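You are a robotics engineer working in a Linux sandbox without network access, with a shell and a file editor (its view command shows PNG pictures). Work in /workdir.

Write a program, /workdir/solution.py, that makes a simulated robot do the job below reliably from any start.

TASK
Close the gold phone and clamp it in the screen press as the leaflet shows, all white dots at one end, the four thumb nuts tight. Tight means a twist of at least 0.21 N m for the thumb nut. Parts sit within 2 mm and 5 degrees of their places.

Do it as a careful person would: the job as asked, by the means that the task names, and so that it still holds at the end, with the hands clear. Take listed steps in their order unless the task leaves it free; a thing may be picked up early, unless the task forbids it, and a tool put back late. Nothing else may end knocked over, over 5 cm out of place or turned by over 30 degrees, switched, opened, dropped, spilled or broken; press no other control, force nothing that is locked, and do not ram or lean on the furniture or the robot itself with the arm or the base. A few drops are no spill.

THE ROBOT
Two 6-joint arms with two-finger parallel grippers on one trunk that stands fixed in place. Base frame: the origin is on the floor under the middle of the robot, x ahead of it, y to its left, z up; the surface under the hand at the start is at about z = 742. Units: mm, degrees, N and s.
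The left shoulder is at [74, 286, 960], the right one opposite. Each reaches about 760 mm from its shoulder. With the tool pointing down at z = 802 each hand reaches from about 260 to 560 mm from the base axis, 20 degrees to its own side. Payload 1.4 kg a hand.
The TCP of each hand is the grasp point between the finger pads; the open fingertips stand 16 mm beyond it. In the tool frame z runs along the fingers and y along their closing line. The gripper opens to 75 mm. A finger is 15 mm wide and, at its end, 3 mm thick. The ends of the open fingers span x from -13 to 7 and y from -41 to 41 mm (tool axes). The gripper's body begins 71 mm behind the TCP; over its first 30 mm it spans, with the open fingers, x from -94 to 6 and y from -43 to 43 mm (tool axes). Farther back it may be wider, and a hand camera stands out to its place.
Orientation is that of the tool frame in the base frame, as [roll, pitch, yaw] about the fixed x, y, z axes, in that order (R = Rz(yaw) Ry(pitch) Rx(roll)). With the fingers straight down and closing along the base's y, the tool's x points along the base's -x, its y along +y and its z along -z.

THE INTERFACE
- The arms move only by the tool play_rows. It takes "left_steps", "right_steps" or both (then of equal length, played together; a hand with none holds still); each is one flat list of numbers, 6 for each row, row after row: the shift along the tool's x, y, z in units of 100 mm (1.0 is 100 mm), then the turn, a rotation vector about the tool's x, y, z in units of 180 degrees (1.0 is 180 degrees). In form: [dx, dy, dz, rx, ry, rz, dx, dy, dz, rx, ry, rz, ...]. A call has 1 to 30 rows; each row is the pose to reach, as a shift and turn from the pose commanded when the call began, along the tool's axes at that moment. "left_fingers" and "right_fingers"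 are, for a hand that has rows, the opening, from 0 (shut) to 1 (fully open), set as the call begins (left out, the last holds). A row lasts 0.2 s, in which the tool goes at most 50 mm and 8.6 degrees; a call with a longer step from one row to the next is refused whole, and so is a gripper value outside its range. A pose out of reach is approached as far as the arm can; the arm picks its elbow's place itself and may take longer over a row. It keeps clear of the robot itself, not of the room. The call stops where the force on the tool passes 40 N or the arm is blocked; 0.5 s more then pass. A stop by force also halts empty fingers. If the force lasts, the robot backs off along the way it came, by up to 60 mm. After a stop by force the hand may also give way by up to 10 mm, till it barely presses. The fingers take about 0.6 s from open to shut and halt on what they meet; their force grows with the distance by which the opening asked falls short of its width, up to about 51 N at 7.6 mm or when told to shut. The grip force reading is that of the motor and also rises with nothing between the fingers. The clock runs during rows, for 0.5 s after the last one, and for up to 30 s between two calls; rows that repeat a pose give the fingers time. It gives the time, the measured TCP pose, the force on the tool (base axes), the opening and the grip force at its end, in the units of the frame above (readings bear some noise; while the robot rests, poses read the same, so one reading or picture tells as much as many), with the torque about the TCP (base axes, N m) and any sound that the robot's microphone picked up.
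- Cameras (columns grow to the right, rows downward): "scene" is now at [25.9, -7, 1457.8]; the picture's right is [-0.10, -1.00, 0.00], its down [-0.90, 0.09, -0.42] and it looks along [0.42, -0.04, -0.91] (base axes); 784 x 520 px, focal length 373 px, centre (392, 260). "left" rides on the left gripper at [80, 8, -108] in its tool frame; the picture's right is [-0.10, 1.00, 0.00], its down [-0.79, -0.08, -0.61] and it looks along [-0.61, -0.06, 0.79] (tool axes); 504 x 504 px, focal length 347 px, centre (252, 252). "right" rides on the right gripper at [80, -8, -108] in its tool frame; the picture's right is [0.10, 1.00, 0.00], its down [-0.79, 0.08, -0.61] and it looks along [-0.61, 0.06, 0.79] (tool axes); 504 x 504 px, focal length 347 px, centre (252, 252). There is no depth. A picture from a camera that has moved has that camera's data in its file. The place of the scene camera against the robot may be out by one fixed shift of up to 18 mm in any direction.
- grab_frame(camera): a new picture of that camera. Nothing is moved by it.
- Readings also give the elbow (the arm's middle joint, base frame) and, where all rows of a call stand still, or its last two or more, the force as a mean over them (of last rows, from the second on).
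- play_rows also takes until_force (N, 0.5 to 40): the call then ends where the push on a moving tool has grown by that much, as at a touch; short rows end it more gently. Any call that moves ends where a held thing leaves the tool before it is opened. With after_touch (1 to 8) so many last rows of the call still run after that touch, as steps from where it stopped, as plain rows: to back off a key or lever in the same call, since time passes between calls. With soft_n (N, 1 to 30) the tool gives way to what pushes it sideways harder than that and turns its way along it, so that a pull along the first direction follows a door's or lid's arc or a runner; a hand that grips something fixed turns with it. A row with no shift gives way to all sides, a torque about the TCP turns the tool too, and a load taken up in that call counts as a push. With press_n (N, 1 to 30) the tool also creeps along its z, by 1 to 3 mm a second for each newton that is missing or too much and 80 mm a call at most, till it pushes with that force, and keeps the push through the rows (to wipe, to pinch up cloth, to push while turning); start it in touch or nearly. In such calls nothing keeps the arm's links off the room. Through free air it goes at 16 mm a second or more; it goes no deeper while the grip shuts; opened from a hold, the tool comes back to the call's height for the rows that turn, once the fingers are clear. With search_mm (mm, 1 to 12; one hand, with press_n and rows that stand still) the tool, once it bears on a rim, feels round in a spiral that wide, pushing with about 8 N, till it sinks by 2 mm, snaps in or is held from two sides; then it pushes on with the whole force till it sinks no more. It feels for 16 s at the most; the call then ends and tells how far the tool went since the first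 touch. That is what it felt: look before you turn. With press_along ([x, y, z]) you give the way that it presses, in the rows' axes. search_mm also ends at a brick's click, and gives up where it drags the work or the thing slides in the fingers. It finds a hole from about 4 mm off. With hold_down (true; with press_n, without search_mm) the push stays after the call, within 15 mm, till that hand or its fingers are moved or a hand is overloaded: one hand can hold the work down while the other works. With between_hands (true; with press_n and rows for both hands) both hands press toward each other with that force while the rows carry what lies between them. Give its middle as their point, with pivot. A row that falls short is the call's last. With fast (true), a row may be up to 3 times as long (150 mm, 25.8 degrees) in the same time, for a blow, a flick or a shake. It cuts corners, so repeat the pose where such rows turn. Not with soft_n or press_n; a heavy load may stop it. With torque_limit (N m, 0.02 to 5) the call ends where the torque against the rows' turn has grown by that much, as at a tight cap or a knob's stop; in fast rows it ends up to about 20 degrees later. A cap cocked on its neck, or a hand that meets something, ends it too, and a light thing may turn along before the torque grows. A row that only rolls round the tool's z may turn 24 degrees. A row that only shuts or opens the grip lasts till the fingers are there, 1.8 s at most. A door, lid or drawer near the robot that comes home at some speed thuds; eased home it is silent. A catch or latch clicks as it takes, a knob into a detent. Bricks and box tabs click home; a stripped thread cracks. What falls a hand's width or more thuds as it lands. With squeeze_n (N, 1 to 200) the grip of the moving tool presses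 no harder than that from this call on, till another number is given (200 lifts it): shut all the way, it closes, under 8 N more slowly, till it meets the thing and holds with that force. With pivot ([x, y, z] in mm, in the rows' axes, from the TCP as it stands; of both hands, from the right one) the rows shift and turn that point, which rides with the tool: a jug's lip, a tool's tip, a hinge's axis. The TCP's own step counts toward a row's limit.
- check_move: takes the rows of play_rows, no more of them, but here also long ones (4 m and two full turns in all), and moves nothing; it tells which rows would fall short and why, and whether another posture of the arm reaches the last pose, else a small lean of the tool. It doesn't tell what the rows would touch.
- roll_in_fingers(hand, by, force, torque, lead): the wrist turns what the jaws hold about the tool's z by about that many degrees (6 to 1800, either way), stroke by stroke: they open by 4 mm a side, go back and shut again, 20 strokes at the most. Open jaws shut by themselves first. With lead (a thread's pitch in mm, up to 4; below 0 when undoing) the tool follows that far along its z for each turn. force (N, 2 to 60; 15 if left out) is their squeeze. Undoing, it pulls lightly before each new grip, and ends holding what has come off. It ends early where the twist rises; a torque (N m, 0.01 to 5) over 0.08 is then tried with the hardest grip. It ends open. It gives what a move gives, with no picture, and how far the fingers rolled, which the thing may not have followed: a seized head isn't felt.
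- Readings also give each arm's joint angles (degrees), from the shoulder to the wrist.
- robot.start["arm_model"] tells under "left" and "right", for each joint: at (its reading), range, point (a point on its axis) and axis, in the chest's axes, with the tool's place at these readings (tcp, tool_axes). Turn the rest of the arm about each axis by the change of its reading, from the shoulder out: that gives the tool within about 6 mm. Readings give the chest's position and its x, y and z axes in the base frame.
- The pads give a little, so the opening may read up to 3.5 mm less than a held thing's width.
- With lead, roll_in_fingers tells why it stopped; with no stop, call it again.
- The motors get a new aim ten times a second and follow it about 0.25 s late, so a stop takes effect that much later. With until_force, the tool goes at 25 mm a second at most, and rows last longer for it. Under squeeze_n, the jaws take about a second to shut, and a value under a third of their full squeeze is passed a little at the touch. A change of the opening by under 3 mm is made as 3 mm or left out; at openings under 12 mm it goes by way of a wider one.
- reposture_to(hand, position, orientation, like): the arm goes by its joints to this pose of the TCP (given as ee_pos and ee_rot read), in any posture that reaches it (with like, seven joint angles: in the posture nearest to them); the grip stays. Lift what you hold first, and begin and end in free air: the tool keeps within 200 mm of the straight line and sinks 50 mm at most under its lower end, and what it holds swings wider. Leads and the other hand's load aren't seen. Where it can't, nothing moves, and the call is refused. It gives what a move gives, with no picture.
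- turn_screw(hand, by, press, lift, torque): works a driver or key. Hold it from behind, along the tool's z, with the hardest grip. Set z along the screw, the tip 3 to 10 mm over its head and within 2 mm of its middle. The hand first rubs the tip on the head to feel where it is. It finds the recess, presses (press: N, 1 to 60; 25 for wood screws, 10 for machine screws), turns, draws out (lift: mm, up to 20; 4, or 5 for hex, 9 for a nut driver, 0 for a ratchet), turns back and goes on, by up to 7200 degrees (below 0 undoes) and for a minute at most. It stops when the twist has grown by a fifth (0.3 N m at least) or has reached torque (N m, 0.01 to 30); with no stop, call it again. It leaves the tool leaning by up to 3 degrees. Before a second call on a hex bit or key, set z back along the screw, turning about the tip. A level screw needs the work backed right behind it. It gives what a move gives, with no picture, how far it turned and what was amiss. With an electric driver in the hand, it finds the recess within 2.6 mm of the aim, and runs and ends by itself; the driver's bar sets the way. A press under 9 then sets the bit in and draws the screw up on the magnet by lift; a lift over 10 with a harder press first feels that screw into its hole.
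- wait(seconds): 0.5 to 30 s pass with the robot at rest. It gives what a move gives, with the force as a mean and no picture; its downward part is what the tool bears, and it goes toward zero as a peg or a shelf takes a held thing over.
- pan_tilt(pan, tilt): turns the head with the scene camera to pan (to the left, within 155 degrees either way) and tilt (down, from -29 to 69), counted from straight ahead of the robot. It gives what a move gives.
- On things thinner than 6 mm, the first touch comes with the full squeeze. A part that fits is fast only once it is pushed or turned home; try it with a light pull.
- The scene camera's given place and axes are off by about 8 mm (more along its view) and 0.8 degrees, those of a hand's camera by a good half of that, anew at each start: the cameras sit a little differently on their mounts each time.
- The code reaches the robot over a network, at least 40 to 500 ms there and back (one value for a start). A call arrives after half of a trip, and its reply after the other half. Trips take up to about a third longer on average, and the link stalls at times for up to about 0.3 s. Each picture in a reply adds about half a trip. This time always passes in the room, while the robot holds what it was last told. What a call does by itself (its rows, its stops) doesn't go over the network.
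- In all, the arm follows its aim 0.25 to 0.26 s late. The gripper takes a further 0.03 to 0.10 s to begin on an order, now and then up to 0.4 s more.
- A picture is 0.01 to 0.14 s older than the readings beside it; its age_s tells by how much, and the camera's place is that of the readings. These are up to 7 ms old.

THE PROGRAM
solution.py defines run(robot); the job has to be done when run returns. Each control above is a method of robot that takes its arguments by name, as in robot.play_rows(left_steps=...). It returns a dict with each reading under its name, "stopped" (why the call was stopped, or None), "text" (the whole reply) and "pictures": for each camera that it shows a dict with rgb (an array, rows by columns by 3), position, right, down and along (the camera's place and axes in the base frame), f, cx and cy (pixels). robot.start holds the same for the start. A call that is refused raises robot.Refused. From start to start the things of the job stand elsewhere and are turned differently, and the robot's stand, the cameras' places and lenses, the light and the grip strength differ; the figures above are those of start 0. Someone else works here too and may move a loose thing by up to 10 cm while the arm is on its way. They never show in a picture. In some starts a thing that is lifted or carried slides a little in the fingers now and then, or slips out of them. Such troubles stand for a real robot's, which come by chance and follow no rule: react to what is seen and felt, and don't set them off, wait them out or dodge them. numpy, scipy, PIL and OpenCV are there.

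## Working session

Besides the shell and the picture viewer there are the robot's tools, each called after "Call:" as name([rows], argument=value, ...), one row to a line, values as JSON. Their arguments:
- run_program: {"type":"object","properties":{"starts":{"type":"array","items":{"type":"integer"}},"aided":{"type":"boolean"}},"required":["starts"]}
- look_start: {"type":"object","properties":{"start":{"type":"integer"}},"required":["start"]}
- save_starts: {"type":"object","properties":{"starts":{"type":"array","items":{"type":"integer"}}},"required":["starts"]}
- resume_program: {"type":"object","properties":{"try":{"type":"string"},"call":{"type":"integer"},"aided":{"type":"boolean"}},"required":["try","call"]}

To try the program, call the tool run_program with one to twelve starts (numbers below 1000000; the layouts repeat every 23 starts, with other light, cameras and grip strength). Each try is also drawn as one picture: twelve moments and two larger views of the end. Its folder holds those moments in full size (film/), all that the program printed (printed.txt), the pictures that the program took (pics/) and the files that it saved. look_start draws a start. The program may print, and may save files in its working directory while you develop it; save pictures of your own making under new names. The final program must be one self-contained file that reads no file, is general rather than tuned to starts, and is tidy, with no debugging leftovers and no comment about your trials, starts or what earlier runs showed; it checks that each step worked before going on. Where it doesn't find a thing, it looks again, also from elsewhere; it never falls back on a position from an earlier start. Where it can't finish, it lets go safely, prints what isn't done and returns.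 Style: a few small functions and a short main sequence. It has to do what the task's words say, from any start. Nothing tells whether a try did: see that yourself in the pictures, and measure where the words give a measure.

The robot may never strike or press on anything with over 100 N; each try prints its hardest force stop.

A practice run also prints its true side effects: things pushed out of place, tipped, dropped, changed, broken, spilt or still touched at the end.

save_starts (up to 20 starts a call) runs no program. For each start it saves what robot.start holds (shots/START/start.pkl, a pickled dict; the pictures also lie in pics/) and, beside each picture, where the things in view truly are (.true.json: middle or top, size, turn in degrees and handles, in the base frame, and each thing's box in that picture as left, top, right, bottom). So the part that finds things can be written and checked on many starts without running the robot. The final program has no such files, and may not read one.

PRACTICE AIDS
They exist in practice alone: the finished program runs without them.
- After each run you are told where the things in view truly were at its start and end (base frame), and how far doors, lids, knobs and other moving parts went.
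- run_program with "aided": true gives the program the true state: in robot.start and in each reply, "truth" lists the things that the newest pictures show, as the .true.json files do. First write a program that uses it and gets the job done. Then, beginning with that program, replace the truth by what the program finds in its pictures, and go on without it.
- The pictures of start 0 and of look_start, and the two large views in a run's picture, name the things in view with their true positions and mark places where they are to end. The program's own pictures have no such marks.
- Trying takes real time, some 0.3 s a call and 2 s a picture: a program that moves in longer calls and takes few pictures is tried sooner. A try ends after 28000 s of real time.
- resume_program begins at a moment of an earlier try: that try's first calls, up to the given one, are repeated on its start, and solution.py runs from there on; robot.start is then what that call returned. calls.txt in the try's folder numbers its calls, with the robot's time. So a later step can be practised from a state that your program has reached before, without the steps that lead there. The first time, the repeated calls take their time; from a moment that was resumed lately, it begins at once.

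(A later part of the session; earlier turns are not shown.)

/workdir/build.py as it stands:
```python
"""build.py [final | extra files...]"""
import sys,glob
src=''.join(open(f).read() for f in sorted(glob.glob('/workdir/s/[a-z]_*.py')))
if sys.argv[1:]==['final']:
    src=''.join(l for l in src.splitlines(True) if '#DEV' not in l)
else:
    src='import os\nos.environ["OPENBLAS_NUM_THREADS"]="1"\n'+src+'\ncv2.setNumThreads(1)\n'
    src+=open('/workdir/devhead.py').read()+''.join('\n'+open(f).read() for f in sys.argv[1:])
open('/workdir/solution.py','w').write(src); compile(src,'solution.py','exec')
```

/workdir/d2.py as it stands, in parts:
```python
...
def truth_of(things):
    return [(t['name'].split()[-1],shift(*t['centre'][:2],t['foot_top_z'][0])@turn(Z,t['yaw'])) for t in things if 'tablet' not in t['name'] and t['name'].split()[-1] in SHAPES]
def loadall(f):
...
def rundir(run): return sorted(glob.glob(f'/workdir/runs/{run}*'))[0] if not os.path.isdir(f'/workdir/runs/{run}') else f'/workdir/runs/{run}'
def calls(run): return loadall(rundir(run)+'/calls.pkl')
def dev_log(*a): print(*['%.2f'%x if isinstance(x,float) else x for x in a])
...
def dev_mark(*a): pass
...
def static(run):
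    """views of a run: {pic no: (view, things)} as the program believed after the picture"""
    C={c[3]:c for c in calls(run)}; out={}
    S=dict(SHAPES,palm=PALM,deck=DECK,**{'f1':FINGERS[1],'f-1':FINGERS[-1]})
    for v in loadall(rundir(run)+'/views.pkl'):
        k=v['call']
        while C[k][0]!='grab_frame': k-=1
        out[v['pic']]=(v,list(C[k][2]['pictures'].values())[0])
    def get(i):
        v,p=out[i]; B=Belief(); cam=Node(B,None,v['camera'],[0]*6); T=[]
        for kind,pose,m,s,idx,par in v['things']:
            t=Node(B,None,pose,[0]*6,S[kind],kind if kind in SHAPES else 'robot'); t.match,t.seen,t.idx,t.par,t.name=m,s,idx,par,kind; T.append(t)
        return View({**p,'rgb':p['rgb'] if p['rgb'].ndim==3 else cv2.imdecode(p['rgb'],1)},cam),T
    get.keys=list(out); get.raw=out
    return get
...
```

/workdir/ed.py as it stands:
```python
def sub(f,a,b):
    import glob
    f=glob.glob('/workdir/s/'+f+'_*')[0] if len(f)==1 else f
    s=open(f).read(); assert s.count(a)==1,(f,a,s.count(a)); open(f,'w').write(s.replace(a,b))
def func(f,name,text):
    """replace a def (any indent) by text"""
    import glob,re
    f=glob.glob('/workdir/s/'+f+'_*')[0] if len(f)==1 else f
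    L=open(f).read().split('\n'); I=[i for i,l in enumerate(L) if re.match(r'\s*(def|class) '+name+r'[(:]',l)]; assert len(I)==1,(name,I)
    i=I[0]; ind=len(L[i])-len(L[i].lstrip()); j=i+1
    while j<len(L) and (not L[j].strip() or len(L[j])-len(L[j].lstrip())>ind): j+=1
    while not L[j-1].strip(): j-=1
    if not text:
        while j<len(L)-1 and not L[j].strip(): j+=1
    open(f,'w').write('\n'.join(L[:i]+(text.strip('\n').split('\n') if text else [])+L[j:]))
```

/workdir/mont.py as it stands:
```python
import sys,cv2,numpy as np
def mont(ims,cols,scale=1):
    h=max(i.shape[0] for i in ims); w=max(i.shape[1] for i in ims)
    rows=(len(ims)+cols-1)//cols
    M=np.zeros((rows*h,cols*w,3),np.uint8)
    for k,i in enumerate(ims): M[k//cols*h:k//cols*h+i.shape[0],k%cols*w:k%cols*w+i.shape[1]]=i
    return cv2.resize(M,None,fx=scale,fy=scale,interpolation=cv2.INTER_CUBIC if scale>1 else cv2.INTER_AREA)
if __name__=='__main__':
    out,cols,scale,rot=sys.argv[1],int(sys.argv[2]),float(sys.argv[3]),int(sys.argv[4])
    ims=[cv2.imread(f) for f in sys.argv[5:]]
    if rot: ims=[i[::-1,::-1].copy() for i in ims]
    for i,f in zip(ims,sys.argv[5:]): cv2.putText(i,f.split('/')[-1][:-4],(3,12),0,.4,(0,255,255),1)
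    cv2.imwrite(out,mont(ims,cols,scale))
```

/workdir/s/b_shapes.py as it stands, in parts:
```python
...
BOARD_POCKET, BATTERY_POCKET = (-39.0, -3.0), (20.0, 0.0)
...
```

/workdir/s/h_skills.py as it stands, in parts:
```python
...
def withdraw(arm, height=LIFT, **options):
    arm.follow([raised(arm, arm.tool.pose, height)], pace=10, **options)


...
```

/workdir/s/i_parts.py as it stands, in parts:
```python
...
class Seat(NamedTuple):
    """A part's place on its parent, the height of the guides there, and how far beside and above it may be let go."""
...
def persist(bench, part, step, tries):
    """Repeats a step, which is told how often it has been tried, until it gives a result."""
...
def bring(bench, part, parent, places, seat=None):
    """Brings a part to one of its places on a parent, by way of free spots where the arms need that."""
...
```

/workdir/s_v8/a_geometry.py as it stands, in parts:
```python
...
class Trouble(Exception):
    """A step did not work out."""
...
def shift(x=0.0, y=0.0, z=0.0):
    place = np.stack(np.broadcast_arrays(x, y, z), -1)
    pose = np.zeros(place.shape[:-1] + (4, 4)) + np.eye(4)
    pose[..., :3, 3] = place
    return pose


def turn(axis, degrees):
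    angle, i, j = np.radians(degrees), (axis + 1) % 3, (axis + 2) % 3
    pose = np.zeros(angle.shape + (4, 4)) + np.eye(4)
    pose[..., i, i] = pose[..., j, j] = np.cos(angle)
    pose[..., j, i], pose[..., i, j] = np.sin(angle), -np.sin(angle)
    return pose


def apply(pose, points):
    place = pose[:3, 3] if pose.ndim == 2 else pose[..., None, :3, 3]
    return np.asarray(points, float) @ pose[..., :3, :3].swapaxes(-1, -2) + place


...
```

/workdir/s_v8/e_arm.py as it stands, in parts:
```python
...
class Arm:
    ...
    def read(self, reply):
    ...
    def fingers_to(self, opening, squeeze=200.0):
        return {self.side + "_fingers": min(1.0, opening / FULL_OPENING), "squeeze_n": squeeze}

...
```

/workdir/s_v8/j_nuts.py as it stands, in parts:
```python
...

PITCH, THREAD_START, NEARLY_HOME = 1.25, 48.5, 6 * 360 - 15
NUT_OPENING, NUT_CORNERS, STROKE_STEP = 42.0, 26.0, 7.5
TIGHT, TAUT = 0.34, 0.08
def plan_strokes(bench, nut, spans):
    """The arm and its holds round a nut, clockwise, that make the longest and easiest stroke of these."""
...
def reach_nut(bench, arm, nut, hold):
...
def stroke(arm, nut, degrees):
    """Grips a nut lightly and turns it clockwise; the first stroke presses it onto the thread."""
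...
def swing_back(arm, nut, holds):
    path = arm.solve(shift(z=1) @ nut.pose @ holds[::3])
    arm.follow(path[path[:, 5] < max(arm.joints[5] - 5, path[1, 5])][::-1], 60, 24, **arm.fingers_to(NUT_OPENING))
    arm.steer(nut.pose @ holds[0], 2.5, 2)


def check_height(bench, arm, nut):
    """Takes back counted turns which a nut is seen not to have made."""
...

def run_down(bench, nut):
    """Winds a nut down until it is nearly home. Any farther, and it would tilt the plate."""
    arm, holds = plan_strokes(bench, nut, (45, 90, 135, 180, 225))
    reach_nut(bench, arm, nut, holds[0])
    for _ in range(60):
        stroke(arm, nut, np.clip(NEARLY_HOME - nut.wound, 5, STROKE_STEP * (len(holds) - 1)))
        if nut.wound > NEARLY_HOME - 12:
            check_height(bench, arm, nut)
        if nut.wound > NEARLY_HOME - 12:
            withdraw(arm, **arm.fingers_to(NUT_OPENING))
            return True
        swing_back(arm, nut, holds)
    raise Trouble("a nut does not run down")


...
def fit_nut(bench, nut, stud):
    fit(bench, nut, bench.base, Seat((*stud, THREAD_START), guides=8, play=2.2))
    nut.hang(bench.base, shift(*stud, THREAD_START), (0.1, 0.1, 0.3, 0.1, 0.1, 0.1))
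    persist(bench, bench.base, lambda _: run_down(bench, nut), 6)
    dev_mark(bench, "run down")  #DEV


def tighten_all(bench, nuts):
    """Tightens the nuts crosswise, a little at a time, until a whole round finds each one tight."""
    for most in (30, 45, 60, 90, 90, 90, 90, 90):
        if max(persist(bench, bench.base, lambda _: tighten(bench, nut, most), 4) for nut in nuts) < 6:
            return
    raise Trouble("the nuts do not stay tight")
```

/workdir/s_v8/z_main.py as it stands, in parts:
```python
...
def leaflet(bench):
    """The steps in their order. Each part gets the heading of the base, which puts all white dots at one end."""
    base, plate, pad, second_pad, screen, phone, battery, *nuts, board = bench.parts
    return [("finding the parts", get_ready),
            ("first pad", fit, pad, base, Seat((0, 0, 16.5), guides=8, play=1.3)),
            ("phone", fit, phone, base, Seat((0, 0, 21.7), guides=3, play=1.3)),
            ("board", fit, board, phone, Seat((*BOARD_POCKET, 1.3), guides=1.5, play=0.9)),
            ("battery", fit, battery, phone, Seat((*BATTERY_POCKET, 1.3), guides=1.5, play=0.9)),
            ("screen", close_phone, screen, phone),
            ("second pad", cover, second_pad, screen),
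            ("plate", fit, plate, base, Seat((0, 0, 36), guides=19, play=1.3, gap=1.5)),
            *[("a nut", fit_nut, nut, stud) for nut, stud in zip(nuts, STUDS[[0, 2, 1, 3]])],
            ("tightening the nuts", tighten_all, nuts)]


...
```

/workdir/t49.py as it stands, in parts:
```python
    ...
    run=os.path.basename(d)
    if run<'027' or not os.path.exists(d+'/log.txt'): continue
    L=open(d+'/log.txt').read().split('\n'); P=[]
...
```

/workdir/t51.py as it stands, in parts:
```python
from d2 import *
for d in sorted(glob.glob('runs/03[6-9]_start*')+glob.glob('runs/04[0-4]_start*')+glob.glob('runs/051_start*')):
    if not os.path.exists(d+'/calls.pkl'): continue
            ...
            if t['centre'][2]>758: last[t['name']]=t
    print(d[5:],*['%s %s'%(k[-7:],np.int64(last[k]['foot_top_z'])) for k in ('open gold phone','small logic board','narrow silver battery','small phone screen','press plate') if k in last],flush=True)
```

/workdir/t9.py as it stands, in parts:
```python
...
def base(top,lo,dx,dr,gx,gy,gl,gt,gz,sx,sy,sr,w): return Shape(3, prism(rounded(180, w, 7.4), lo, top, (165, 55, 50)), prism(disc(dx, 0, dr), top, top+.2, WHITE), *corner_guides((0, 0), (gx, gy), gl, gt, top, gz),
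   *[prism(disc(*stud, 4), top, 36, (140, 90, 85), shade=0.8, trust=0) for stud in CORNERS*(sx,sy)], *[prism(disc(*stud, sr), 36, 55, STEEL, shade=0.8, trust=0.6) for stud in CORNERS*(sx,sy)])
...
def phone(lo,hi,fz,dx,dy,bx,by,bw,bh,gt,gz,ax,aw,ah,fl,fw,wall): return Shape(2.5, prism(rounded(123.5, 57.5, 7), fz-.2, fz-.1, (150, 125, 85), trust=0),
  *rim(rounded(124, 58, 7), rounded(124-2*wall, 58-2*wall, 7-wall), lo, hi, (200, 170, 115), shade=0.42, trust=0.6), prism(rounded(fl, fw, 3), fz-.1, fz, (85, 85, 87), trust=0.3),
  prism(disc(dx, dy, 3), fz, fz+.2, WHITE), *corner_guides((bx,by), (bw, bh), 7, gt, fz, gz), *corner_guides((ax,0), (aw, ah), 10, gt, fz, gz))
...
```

```bash
cd /workdir && ls runs/052_start105/pics/*.png | tail -4; ls runs/050_start105/pics/*.png | xargs -n1 basename | sed -n 36,52p | tr '\n' ' '; python3 - <<'EOF'
import cv2,glob,os
from mont import mont
F=sorted(glob.glob('runs/052_start105/pics/*.png'))[-2:]+sorted(glob.glob('runs/050_start105/pics/*.png'))[49:51]+['runs/050_start105/pics/285_left.png']
ims=[]
for f in F:
    im=cv2.resize(cv2.imread(f)[:300],None,fx=1.9,fy=1.9,interpolation=cv2.INTER_CUBIC); im=cv2.convertScaleAbs(im,alpha=1.5); cv2.putText(im,f[5:],(4,16),0,.6,(0,255,255),2); ims.append(im)
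cv2.imwrite('pics/m.png',mont(ims,2))
EOF
```

```text
runs/052_start105/pics/774_left.png
runs/052_start105/pics/779_right.png
155_left.png 168_left.png 171_left.png 175_left.png 177_left.png 186_left.png 189_left.png 193_left.png 198_left.png 201_left.png 207_left.png 211_left.png 213_left.png 220_left.png 223_left.png 228_right.png 230_right.png 
```

View /workdir/pics/m.png

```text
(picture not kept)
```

```bash
cd /workdir && cat > e10.py <<'EOF'
from ed import *
sub('j','''PITCH, THREAD_START, NEARLY_HOME = 1.25, 48.5, 6 * 360 - 15
''','''PITCH, THREAD_START = 1.25, 48.5
CLEAR_OF_PLATE, NEARLY_HOME = 5 * 360, 6 * 360 - 15
''')
func('j','run_down','''def run_down(bench, nut, goal):
    """Winds a nut on, stroke by stroke, until it has made so many degrees in all."""
    arm, holds = plan_strokes(bench, nut, (45, 90, 135, 180, 225))
    reach_nut(bench, arm, nut, holds[0])
    for _ in range(60):
        stroke(arm, nut, np.clip(goal - nut.wound, 5, STROKE_STEP * (len(holds) - 1)))
        if nut.wound > goal - 12 and goal == CLEAR_OF_PLATE:
            check_height(bench, arm, nut)
        if nut.wound > goal - 12:
            withdraw(arm, **arm.fingers_to(NUT_OPENING))
            return True
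        swing_back(arm, nut, holds)
    raise Trouble("a nut does not run down")
''')
sub('j','run_down(bench, nut), 6)','run_down(bench, nut, CLEAR_OF_PLATE), 6)')
sub('j','''def tighten_all(''','''def snug_all(bench, nuts):
    """Brings the nuts to the plate crosswise, so that it stays level. One that the fingers slip off is there."""
    for goal, nut in itertools.product(((CLEAR_OF_PLATE + NEARLY_HOME) / 2, NEARLY_HOME), nuts):
        persist(bench, bench.base, lambda count: count > 0 or run_down(bench, nut, goal), 4)
    dev_mark(bench, "snug")  #DEV


def tighten_all(''')
sub('z','''            ("tightening''','''            ("running the nuts down", snug_all, nuts),
            ("tightening''')
EOF
PYTHONPATH=. python3 e10.py 2>&1 | tail -3; cat > t52.py <<'EOF'
from d2 import *
import re
out={}
for d in sorted(glob.glob('runs/03[4-9]_start*')+glob.glob('runs/04[0-4]_start*')+glob.glob('runs/051_start*')):
    if not os.path.exists(d+'/calls.pkl') or not os.path.exists(d+'/log.txt'): continue
    L=open(d+'/log.txt').read().split('\n'); C={c[3]:c for c in calls(os.path.basename(d))}
    for kind,name,off in (('screen','small phone screen',(0,0)),('battery','narrow silver battery',BATTERY_POCKET),('board','small logic board',BOARD_POCKET)):
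        I=[i for i,l in enumerate(L) if l.endswith('MARK '+kind)]
        if not I: continue
        n=int(L[I[-1]][1:].split()[0]); mis=[float(x) for x in re.findall(r'-?\d+\.?\d*(?:e-?\d+)?',L[I[-1]-1].split(kind)[1])]
        T={t['name']:t for t in C[n][2].get('truth') or []}
        if name not in T or 'open gold phone' not in T: continue
        a,p=T[name],T['open gold phone']; e=apply(turn(Z,-p['yaw']),np.subtract(a['centre'],p['centre']))[:2]-off
        pic=list(C[n][2]['pictures'].values())[0]; cam=apply(turn(Z,-p['yaw']),pic['along']); s=-np.sign(cam[0])
        out.setdefault(kind,[]).append([s,*e,*mis[:3],np.degrees(np.arccos(-cam[2]))])
        if kind=='screen': print(d[5:],'cam side',s,'true',e.round(1),'believed',mis[:6],'view %.0f'%np.degrees(np.arccos(-cam[2])),a['foot_top_z'],flush=True)
for k,v in out.items():
    v=np.array(v)
    for s in (1,-1):
        w=v[v[:,0]==s]; print(k,s,len(w),'true',w[:,1:3].mean(0).round(2),w[:,1:3].std(0).round(2),'believed',w[:,3:6].mean(0).round(2),w[:,3:6].std(0).round(2))
EOF
timeout 550 python3 t52.py 2>&1 | tail -70
```

```text
038_start56 cam side 1.0 true [0. 0.] believed [0.27, -0.26, -0.17, 0.48, -0.3, -0.17] view 40 [769.0, 772.0]
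038_start57 cam side -1.0 true [0.7 0.7] believed [-0.33, 0.39, 0.11, -0.08, 0.22, 0.01] view 42 [769.0, 772.0]
038_start58 cam side -1.0 true [0. 0.] believed [-0.17, 0.42, -0.16, 0.02, 0.03, -0.06] view 49 [769.0, 772.0]
038_start60 cam side -1.0 true [ 2.1 -0.7] believed [1.02, -0.12, 0.36, -0.38, -0.27, 0.04] view 37 [769.0, 773.0]
038_start61 cam side -1.0 true [0. 0.] believed [0.08, 0.04, -0.17, -0.2, 0.07, 0.09] view 44 [769.0, 772.0]
038_start62 cam side -1.0 true [0. 0.] believed [-0.17, -0.08, -0.27, 0.09, 0.08, 0.2] view 44 [769.0, 772.0]
038_start63 cam side -1.0 true [0. 0.] believed [-0.04, 0.14, -0.23, 0.16, -0.03, 0.24] view 44 [769.0, 772.0]
038_start64 cam side 1.0 true [0. 0.] believed [0.75, 0.08, -0.11, 0.24, -0.14, 0.18] view 39 [769.0, 772.0]
038_start66 cam side -1.0 true [0. 0.] believed [0.13, -0.02, -0.14, -0.07, 0.15, -0.17] view 52 [769.0, 772.0]
038_start71 cam side 1.0 true [0. 0.] believed [-0.17, 0.24, 0.12, 0.33, 0.12, 0.13] view 31 [769.0, 772.0]
041_start59 cam side -1.0 true [1.  0.2] believed [1.08, 0.19, 0.05, 0.04, 0.31, -0.02] view 37 [769.0, 772.0]
042_start60 cam side -1.0 true [0. 0.] believed [-0.1, -0.05, 0.12, 0.18, 0.25, -0.05] view 37 [769.0, 772.0]
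043_start69 cam side -1.0 true [0. 0.] believed [-0.03, 0.22, -0.12, 0.15, 0.17, 0.02] view 45 [769.0, 772.0]
043_start70 cam side -1.0 true [-0.2  1. ] believed [-0.12, 0.07, -0.05, 0.14, -0.17, 0.05] view 47 [769.0, 772.0]
043_start72 cam side -1.0 true [0. 0.] believed [-0.06, 0.04, -0.38, -0.11, 0.07, -0.08] view 47 [769.0, 772.0]
043_start73 cam side -1.0 true [0. 0.] believed [-0.25, -0.15, -0.36, -0.21, 0.3, -0.06] view 52 [769.0, 772.0]
043_start74 cam side 1.0 true [0. 0.] believed [-0.2, 0.2, 0.05, -0.09, 0.11, 0.15] view 46 [769.0, 772.0]
043_start75 cam side -1.0 true [0. 0.] believed [-0.39, -0.21, -0.19, 0.03, 0.14, -0.08] view 37 [769.0, 772.0]
043_start76 cam side -1.0 true [0. 0.] believed [0.13, 0.14, -0.23, -0.26, 0.1, 0.01] view 47 [769.0, 772.0]
043_start77 cam side -1.0 true [0. 0.] believed [-0.2, -0.04, -0.12, -0.01, 0.16, 0.18] view 36 [769.0, 772.0]
043_start78 cam side -1.0 true [0. 0.] believed [0.38, -0.23, 0.22, 0.06, 0.3, 0.19] view 52 [769.0, 772.0]
043_start79 cam side 1.0 true [0.9 0.5] believed [-0.13, 0.24, -0.0, 0.76, -0.1, -0.15] view 40 [769.0, 772.0]
043_start82 cam side -1.0 true [-1.  -0.2] believed [-0.18, -0.21, -0.15, 0.33, 0.1, 0.01] view 37 [769.0, 772.0]
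043_start83 cam side -1.0 true [-0.7 -0.7] believed [0.24, -0.33, -0.19, 0.07, 0.16, 0.02] view 37 [769.0, 772.0]
044_start80 cam side -1.0 true [0. 0.] believed [-0.09, -0.35, -0.01, -0.04, 0.14, -0.03] view 42 [769.0, 772.0]
044_start81 cam side -1.0 true [-0.6 -0.8] believed [-0.19, 0.02, -0.13, -0.09, 0.15, -0.04] view 49 [769.0, 772.0]
044_start84 cam side -1.0 true [-0.1  1.4] believed [-0.05, 0.31, -0.06, 0.2, 0.14, 0.11] view 45 [769.0, 772.0]
044_start85 cam side -1.0 true [0. 0.] believed [0.1, -0.52, -0.54, -0.1, -0.01, -0.13] view 44 [769.0, 772.0]
044_start86 cam side -1.0 true [0. 0.] believed [-0.14, 0.47, -0.37, -0.19, -0.09, -0.0] view 45 [769.0, 772.0]
044_start87 cam side 1.0 true [-0.4 -0.9] believed [-0.15, -0.26, 0.04, 0.13, 0.03, 0.06] view 38 [769.0, 772.0]
044_start88 cam side 1.0 true [0. 0.] believed [0.47, 0.54, -0.08, 0.16, 0.01, 0.07] view 40 [769.0, 772.0]
044_start89 cam side -1.0 true [0. 0.] believed [0.02, 0.01, -0.43, 0.05, 0.1, 0.08] view 52 [769.0, 772.0]
044_start90 cam side -1.0 true [0.7 0.7] believed [-0.05, 0.38, -0.11, -0.03, 0.25, 0.08] view 48 [769.0, 772.0]
044_start91 cam side -1.0 true [0. 0.] believed [0.15, 0.51, -0.3, -0.17, 0.1, 0.07] view 55 [769.0, 772.0]
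044_start93 cam side -1.0 true [0. 0.] believed [0.47, -0.43, -0.06, -0.14, 0.05, -0.02] view 45 [769.0, 772.0]
044_start94 cam side 1.0 true [ 0.9 -0.5] believed [0.19, -0.3, 0.18, 0.16, -0.02, -0.02] view 38 [769.0, 772.0]
051_start105 cam side -1.0 true [0. 0.] believed [0.81, -0.54, 0.26, 0.12, 0.33, 0.4] view 37 [769.0, 772.0]
board 1 15 true [0.01 0.04] [0.34 0.53] believed [-0.15 -0.06 -0.04] [0.26 0.26 0.32]
board -1 23 true [-0.02 -0.17] [0.49 0.47] believed [-0.04  0.01 -0.26] [0.24 0.29 0.26]
battery 1 6 true [ 0.15 -0.19] [0.35 0.36] believed [ 0.08  0.07 -0.09] [0.27 0.31 0.21]
battery -1 32 true [0.04 0.14] [0.46 0.48] believed [0.11 0.05 0.02] [0.27 0.26 0.2 ]
screen 1 8 true [ 0.16 -0.11] [0.43 0.39] believed [0.13 0.06 0.  ] [0.33 0.28 0.11]
screen -1 29 true [0.06 0.05] [0.53 0.44] believed [ 0.07  0.   -0.13] [0.36 0.28 0.2 ]
```

```bash
cd /workdir && cat > x10.py <<'EOF'
def close_phone(bench, screen, phone):
    start = int(_os.getcwd().split('start')[-1])
    off = {23: (-1.5, 0), 26: (1.5, 0), 31: (0, 1.5), 33: (0, -1.5), 38: (1.3, 1.3)}.get(start, (0, 0))
    seat = Seat((*off, 6.3 + 0.35 * any(off)), guides=1, play=0.9)
    bring(bench, screen, bench.base, inv(bench.base.pose) @ phone.pose @ shift(*seat.offset)[None], seat)
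EOF
python3 build.py x10.py
```

```text
(no output)
```

Call:
run_program(starts=[23,26,31,33,38,32,35,41], aided=true)

```text
start 23: the program ran to its end; ended at 2036 s after 1325 calls; force stops 0; side effects: none; picture: runs/053_start23/film.png
truly, at the start (base frame, mm): screen press base middle [466.0, 72.0, 770.0], turned -66.0 degrees; pressing pad middle [201.0, 60.0, 744.0], turned -45.0 degrees; open gold phone middle [592.0, -31.0, 745.0], turned 53.0 degrees; small logic board middle [487.0, -309.0, 744.0], turned -64.0 degrees; narrow silver battery middle [465.0, -212.0, 744.0], turned 163.0 degrees; small phone screen middle [647.0, -95.0, 751.0], turned 45.0 degrees; pressing pad middle [373.0, -59.0, 744.0], turned 108.0 degrees; press plate middle [332.0, 198.0, 756.0], turned 45.0 degrees; thumb nut middle [493.0, -138.0, 749.0], turned 6.0 degrees; thumb nut middle [538.0, -168.0, 749.0], turned 140.0 degrees; thumb nut middle [532.0, -271.0, 749.0], turned -129.0 degrees; thumb nut middle [307.0, 21.0, 749.0], turned 98.0 degrees; tablet main board middle [152.0, 258.0, 751.0], turned -45.0 degrees; tablet battery middle [255.0, 304.0, 745.0], turned -45.0 degrees; tablet battery middle [198.0, 361.0, 745.0], turned -45.0 degrees; press leaflet middle [591.0, 265.0, 873.0], turned -48.0 degrees
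truly, at the end (base frame, mm): screen press base middle [466.0, 72.0, 770.0], turned -67.0 degrees; press plate middle [467.0, 72.0, 791.0], turned 114.0 degrees; thumb nut middle [536.0, 24.0, 790.0], turned 21.0 degrees; thumb nut middle [479.0, 156.0, 791.0], turned 44.0 degrees; thumb nut middle [454.0, -11.0, 790.0], turned -73.0 degrees; thumb nut middle [397.0, 121.0, 791.0], turned -51.0 degrees; tablet battery middle [198.0, 361.0, 745.0], turned -45.0 degrees; tablet battery middle [255.0, 304.0, 745.0], turned -45.0 degrees; tablet main board middle [152.0, 258.0, 751.0], turned -45.0 degrees; open tablet middle [57.0, 467.0, 755.0], turned -45.0 degrees; tablet leaflet middle [218.0, 628.0, 873.0], turned -45.0 degrees; press leaflet middle [591.0, 265.0, 873.0], turned -48.0 degrees

start 26: the program ran to its end; ended at 1718 s after 1157 calls; force stops 0; side effects: none; picture: runs/053_start26/film.png
truly, at the start (base frame, mm): screen press base middle [559.0, 240.0, 770.0], turned -44.0 degrees; pressing pad middle [269.0, 190.0, 744.0], turned -49.0 degrees; open gold phone middle [643.0, 99.0, 745.0], turned 43.0 degrees; small logic board middle [539.0, 36.0, 744.0], turned 117.0 degrees; narrow silver battery middle [568.0, -88.0, 744.0], turned -140.0 degrees; small phone screen middle [712.0, 46.0, 751.0], turned 43.0 degrees; pressing pad middle [402.0, 106.0, 744.0], turned 36.0 degrees; press plate middle [367.0, 298.0, 756.0], turned 47.0 degrees; thumb nut middle [451.0, 36.0, 749.0], turned -142.0 degrees; thumb nut middle [500.0, -64.0, 749.0], turned -179.0 degrees; thumb nut middle [623.0, -31.0, 749.0], turned -152.0 degrees; thumb nut middle [447.0, 216.0, 749.0], turned -28.0 degrees; shield can middle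 [194.0, 322.0, 744.0], turned -45.0 degrees; tablet main board middle [223.0, 400.0, 751.0], turned -45.0 degrees; tablet battery middle [325.0, 445.0, 745.0], turned -45.0 degrees; tablet battery middle [269.0, 502.0, 745.0], turned -45.0 degrees
truly, at the end (base frame, mm): screen press base middle [559.0, 240.0, 770.0], turned -45.0 degrees; press plate middle [559.0, 241.0, 791.0], turned 135.0 degrees; thumb nut middle [642.0, 221.0, 790.0], turned -148.0 degrees; thumb nut middle [539.0, 322.0, 790.0], turned -166.0 degrees; thumb nut middle [476.0, 258.0, 790.0], turned -144.0 degrees; thumb nut middle [578.0, 157.0, 790.0], turned -103.0 degrees; tablet main board middle [223.0, 400.0, 751.0], turned -45.0 degrees; shield can middle [194.0, 322.0, 744.0], turned -45.0 degrees; tablet battery middle [269.0, 502.0, 745.0], turned -45.0 degrees; tablet battery middle [325.0, 445.0, 745.0], turned -45.0 degrees; open tablet middle [127.0, 608.0, 755.0], turned -45.0 degrees; tablet leaflet middle [289.0, 770.0, 873.0], turned -45.0 degrees

start 31: the program ran to its end; ended at 1633 s after 1128 calls; force stops 0; side effects: none; picture: runs/053_start31/film.png
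truly, at the start (base frame, mm): screen press base middle [428.0, 255.0, 770.0], turned -56.0 degrees; pressing pad middle [357.0, 147.0, 744.0], turned -48.0 degrees; open gold phone middle [544.0, 153.0, 745.0], turned 38.0 degrees; small logic board middle [457.0, -118.0, 744.0], turned 22.0 degrees; narrow silver battery middle [350.0, 9.0, 744.0], turned 62.0 degrees; small phone screen middle [609.0, 92.0, 751.0], turned 45.0 degrees; pressing pad middle [269.0, 120.0, 744.0], turned -45.0 degrees; press plate middle [295.0, 384.0, 756.0], turned 46.0 degrees; thumb nut middle [466.0, 69.0, 749.0], turned -64.0 degrees; thumb nut middle [415.0, -29.0, 749.0], turned -167.0 degrees; thumb nut middle [467.0, 0.0, 749.0], turned -146.0 degrees; thumb nut middle [212.0, 239.0, 749.0], turned 91.0 degrees; tablet battery middle [219.0, 481.0, 745.0], turned -45.0 degrees
truly, at the end (base frame, mm): screen press base middle [428.0, 255.0, 770.0], turned -56.0 degrees; press plate middle [427.0, 255.0, 791.0], turned 123.0 degrees; thumb nut middle [425.0, 340.0, 790.0], turned -66.0 degrees; thumb nut middle [505.0, 220.0, 790.0], turned -16.0 degrees; thumb nut middle [351.0, 290.0, 790.0], turned 75.0 degrees; thumb nut middle [430.0, 171.0, 790.0], turned -168.0 degrees; tablet battery middle [219.0, 481.0, 745.0], turned -45.0 degrees; tablet battery middle [163.0, 537.0, 745.0], turned -45.0 degrees; open tablet middle [21.0, 643.0, 755.0], turned -45.0 degrees; tablet leaflet middle [183.0, 805.0, 873.0], turned -45.0 degrees

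start 33: the program ran to its end; ended at 1604 s after 1034 calls; force stops 0; side effects: none; picture: runs/053_start33/film.png
truly, at the start (base frame, mm): screen press base middle [507.0, 141.0, 770.0], turned 59.0 degrees; pressing pad middle [236.0, 171.0, 744.0], turned -43.0 degrees; open gold phone middle [619.0, 74.0, 745.0], turned 45.0 degrees; small logic board middle [518.0, -152.0, 744.0], turned 46.0 degrees; narrow silver battery middle [473.0, -95.0, 744.0], turned -140.0 degrees; small phone screen middle [674.0, 15.0, 751.0], turned 47.0 degrees; pressing pad middle [348.0, 63.0, 744.0], turned -55.0 degrees; press plate middle [424.0, 315.0, 756.0], turned -46.0 degrees; thumb nut middle [422.0, -20.0, 749.0], turned -28.0 degrees; thumb nut middle [563.0, -6.0, 749.0], turned 127.0 degrees; thumb nut middle [548.0, -102.0, 749.0], turned 105.0 degrees; thumb nut middle [347.0, 183.0, 749.0], turned 68.0 degrees; tablet main board middle [187.0, 364.0, 751.0], turned -45.0 degrees; tablet battery middle [290.0, 410.0, 745.0], turned -45.0 degrees; tablet battery middle [233.0, 467.0, 745.0], turned -45.0 degrees
truly, at the end (base frame, mm): screen press base middle [507.0, 141.0, 770.0], turned 59.0 degrees; press plate middle [506.0, 142.0, 791.0], turned -122.0 degrees; thumb nut middle [506.0, 226.0, 790.0], turned -20.0 degrees; thumb nut middle [583.0, 179.0, 790.0], turned 114.0 degrees; thumb nut middle [431.0, 104.0, 790.0], turned 97.0 degrees; thumb nut middle [507.0, 57.0, 790.0], turned -153.0 degrees; tablet main board middle [187.0, 364.0, 751.0], turned -45.0 degrees; tablet battery middle [233.0, 467.0, 745.0], turned -45.0 degrees; tablet battery middle [290.0, 410.0, 745.0], turned -45.0 degrees; open tablet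 middle [92.0, 573.0, 755.0], turned -45.0 degrees; tablet leaflet middle [254.0, 734.0, 873.0], turned -45.0 degrees

start 38: the program ran to its end; ended at 1577 s after 1051 calls; force stops 0; side effects: none; picture: runs/053_start38/film.png
truly, at the start (base frame, mm): screen press base middle [497.0, 195.0, 770.0], turned -51.0 degrees; pressing pad middle [259.0, 150.0, 744.0], turned -60.0 degrees; open gold phone middle [595.0, 57.0, 745.0], turned 42.0 degrees; small logic board middle [465.0, 39.0, 744.0], turned 92.0 degrees; narrow silver battery middle [439.0, -69.0, 744.0], turned -32.0 degrees; small phone screen middle [674.0, 15.0, 751.0], turned 49.0 degrees; pressing pad middle [351.0, 21.0, 744.0], turned -72.0 degrees; press plate middle [368.0, 304.0, 756.0], turned 45.0 degrees; thumb nut middle [595.0, -65.0, 749.0], turned -150.0 degrees; thumb nut middle [509.0, -56.0, 749.0], turned -24.0 degrees; thumb nut middle [529.0, -124.0, 749.0], turned 53.0 degrees; thumb nut middle [413.0, 114.0, 749.0], turned 41.0 degrees; tablet battery middle [290.0, 410.0, 745.0], turned -45.0 degrees; tablet main board middle [187.0, 364.0, 751.0], turned -45.0 degrees; tablet battery middle [233.0, 467.0, 745.0], turned -45.0 degrees; press leaflet middle [649.0, 351.0, 873.0], turned -46.0 degrees
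truly, at the end (base frame, mm): screen press base middle [497.0, 195.0, 770.0], turned -51.0 degrees; pressing pad middle [497.0, 195.0, 760.0], turned -51.0 degrees; press plate middle [497.0, 195.0, 791.0], turned 129.0 degrees; thumb nut middle [507.0, 110.0, 790.0], turned -100.0 degrees; thumb nut middle [578.0, 166.0, 790.0], turned -35.0 degrees; thumb nut middle [488.0, 279.0, 790.0], turned 67.0 degrees; thumb nut middle [417.0, 223.0, 790.0], turned 51.0 degrees; tablet main board middle [187.0, 364.0, 751.0], turned -45.0 degrees; tablet battery middle [233.0, 467.0, 745.0], turned -45.0 degrees; tablet battery middle [290.0, 410.0, 745.0], turned -45.0 degrees; open tablet middle [92.0, 573.0, 755.0], turned -45.0 degrees; tablet leaflet middle [254.0, 734.0, 873.0], turned -45.0 degrees

start 32: the program ran to its end; ended at 1787 s after 1154 calls; force stops 0; side effects: none; picture: runs/053_start32/film.png
truly, at the start (base frame, mm): screen press base middle [542.0, 121.0, 770.0], turned 32.0 degrees; pressing pad middle [265.0, 124.0, 744.0], turned -45.0 degrees; open gold phone middle [654.0, 39.0, 745.0], turned 45.0 degrees; small logic board middle [455.0, 26.0, 744.0], turned 175.0 degrees; narrow silver battery middle [464.0, -58.0, 744.0], turned -23.0 degrees; small phone screen middle [718.0, -25.0, 751.0], turned 45.0 degrees; pressing pad middle [375.0, 14.0, 744.0], turned -45.0 degrees; press plate middle [420.0, 253.0, 756.0], turned 42.0 degrees; thumb nut middle [492.0, -20.0, 749.0], turned -69.0 degrees; thumb nut middle [528.0, -108.0, 749.0], turned -5.0 degrees; thumb nut middle [583.0, -40.0, 749.0], turned -135.0 degrees; thumb nut middle [370.0, 119.0, 749.0], turned -55.0 degrees; shield can middle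 [194.0, 251.0, 744.0], turned -45.0 degrees; tablet main board middle [223.0, 329.0, 751.0], turned -45.0 degrees; tablet battery middle [325.0, 375.0, 745.0], turned -45.0 degrees; tablet battery middle [269.0, 431.0, 745.0], turned -45.0 degrees
truly, at the end (base frame, mm): screen press base middle [542.0, 121.0, 770.0], turned 32.0 degrees; press plate middle [543.0, 120.0, 791.0], turned 32.0 degrees; thumb nut middle [580.0, 197.0, 790.0], turned -54.0 degrees; thumb nut middle [627.0, 120.0, 790.0], turned 14.0 degrees; thumb nut middle [458.0, 121.0, 790.0], turned -155.0 degrees; thumb nut middle [505.0, 44.0, 790.0], turned -69.0 degrees; tablet main board middle [223.0, 329.0, 751.0], turned -45.0 degrees; tablet battery middle [269.0, 431.0, 745.0], turned -45.0 degrees; shield can middle [194.0, 251.0, 744.0], turned -45.0 degrees; tablet battery middle [325.0, 375.0, 745.0], turned -45.0 degrees; open tablet middle [127.0, 537.0, 755.0], turned -45.0 degrees; tablet leaflet middle [289.0, 699.0, 873.0], turned -45.0 degrees

start 35: the program ran to its end; ended at 1876 s after 1289 calls; force stops 0; side effects: none; picture: runs/053_start35/film.png
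truly, at the start (base frame, mm): screen press base middle [508.0, 122.0, 770.0], turned -50.0 degrees; pressing pad middle [257.0, 107.0, 744.0], turned -34.0 degrees; open gold phone middle [610.0, 22.0, 745.0], turned 46.0 degrees; small logic board middle [433.0, -5.0, 744.0], turned -133.0 degrees; narrow silver battery middle [447.0, -93.0, 744.0], turned -127.0 degrees; small phone screen middle [676.0, -59.0, 751.0], turned 49.0 degrees; pressing pad middle [341.0, -19.0, 744.0], turned -43.0 degrees; press plate middle [366.0, 219.0, 756.0], turned 43.0 degrees; thumb nut middle [487.0, -144.0, 749.0], turned -11.0 degrees; thumb nut middle [581.0, -139.0, 749.0], turned 44.0 degrees; thumb nut middle [629.0, -190.0, 747.0], turned 60.0 degrees; thumb nut middle [403.0, 36.0, 749.0], turned -137.0 degrees; tablet battery middle [290.0, 339.0, 745.0], turned -45.0 degrees; tablet main board middle [187.0, 293.0, 751.0], turned -45.0 degrees; tablet battery middle [233.0, 396.0, 745.0], turned -45.0 degrees; press leaflet middle [629.0, 319.0, 873.0], turned -45.0 degrees
truly, at the end (base frame, mm): screen press base middle [508.0, 122.0, 770.0], turned -50.0 degrees; press plate middle [508.0, 122.0, 791.0], turned -50.0 degrees; thumb nut middle [427.0, 148.0, 790.0], turned 9.0 degrees; thumb nut middle [496.0, 206.0, 790.0], turned 101.0 degrees; thumb nut middle [519.0, 38.0, 790.0], turned -108.0 degrees; thumb nut middle [588.0, 95.0, 790.0], turned -145.0 degrees; tablet battery middle [233.0, 396.0, 745.0], turned -45.0 degrees; tablet main board middle [187.0, 293.0, 751.0], turned -45.0 degrees; open tablet middle [92.0, 502.0, 755.0], turned -45.0 degrees; tablet battery middle [290.0, 339.0, 745.0], turned -45.0 degrees; tablet leaflet middle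 [254.0, 664.0, 873.0], turned -45.0 degrees

start 41: the program ran to its end; ended at 1802 s after 914 calls; force stops 0; side effects: none; picture: runs/053_start41/film.png
truly, at the start (base frame, mm): screen press base middle [503.0, 272.0, 770.0], turned 116.0 degrees; pressing pad middle [230.0, 230.0, 744.0], turned -45.0 degrees; open gold phone middle [624.0, 154.0, 745.0], turned 40.0 degrees; small logic board middle [533.0, -112.0, 744.0], turned 162.0 degrees; narrow silver battery middle [453.0, 46.0, 744.0], turned -58.0 degrees; small phone screen middle [674.0, 84.0, 751.0], turned 43.0 degrees; pressing pad middle [378.0, 159.0, 744.0], turned -87.0 degrees; press plate middle [355.0, 384.0, 756.0], turned 47.0 degrees; thumb nut middle [537.0, 75.0, 749.0], turned 83.0 degrees; thumb nut middle [565.0, -12.0, 749.0], turned -167.0 degrees; thumb nut middle [490.0, -71.0, 749.0], turned 88.0 degrees; thumb nut middle [287.0, 276.0, 749.0], turned -70.0 degrees; tablet main board middle [187.0, 435.0, 751.0], turned -45.0 degrees; tablet battery middle [290.0, 481.0, 745.0], turned -45.0 degrees; tablet battery middle [233.0, 537.0, 745.0], turned -45.0 degrees
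truly, at the end (base frame, mm): screen press base middle [503.0, 272.0, 770.0], turned 116.0 degrees; press plate middle [504.0, 272.0, 791.0], turned 115.0 degrees; thumb nut middle [432.0, 317.0, 790.0], turned 82.0 degrees; thumb nut middle [575.0, 226.0, 790.0], turned -154.0 degrees; thumb nut middle [494.0, 187.0, 790.0], turned 68.0 degrees; thumb nut middle [513.0, 356.0, 790.0], turned 163.0 degrees; tablet main board middle [187.0, 435.0, 751.0], turned -45.0 degrees; tablet battery middle [290.0, 481.0, 745.0], turned -45.0 degrees; tablet battery middle [233.0, 537.0, 745.0], turned -45.0 degrees; antenna block middle [11.0, 520.0, 745.0], turned -45.0 degrees; open tablet middle [92.0, 643.0, 755.0], turned -45.0 degrees; tablet speaker middle [-32.0, 562.0, 745.0], turned -45.0 degrees; press leaflet middle [603.0, 460.0, 873.0], turned -45.0 degrees
```

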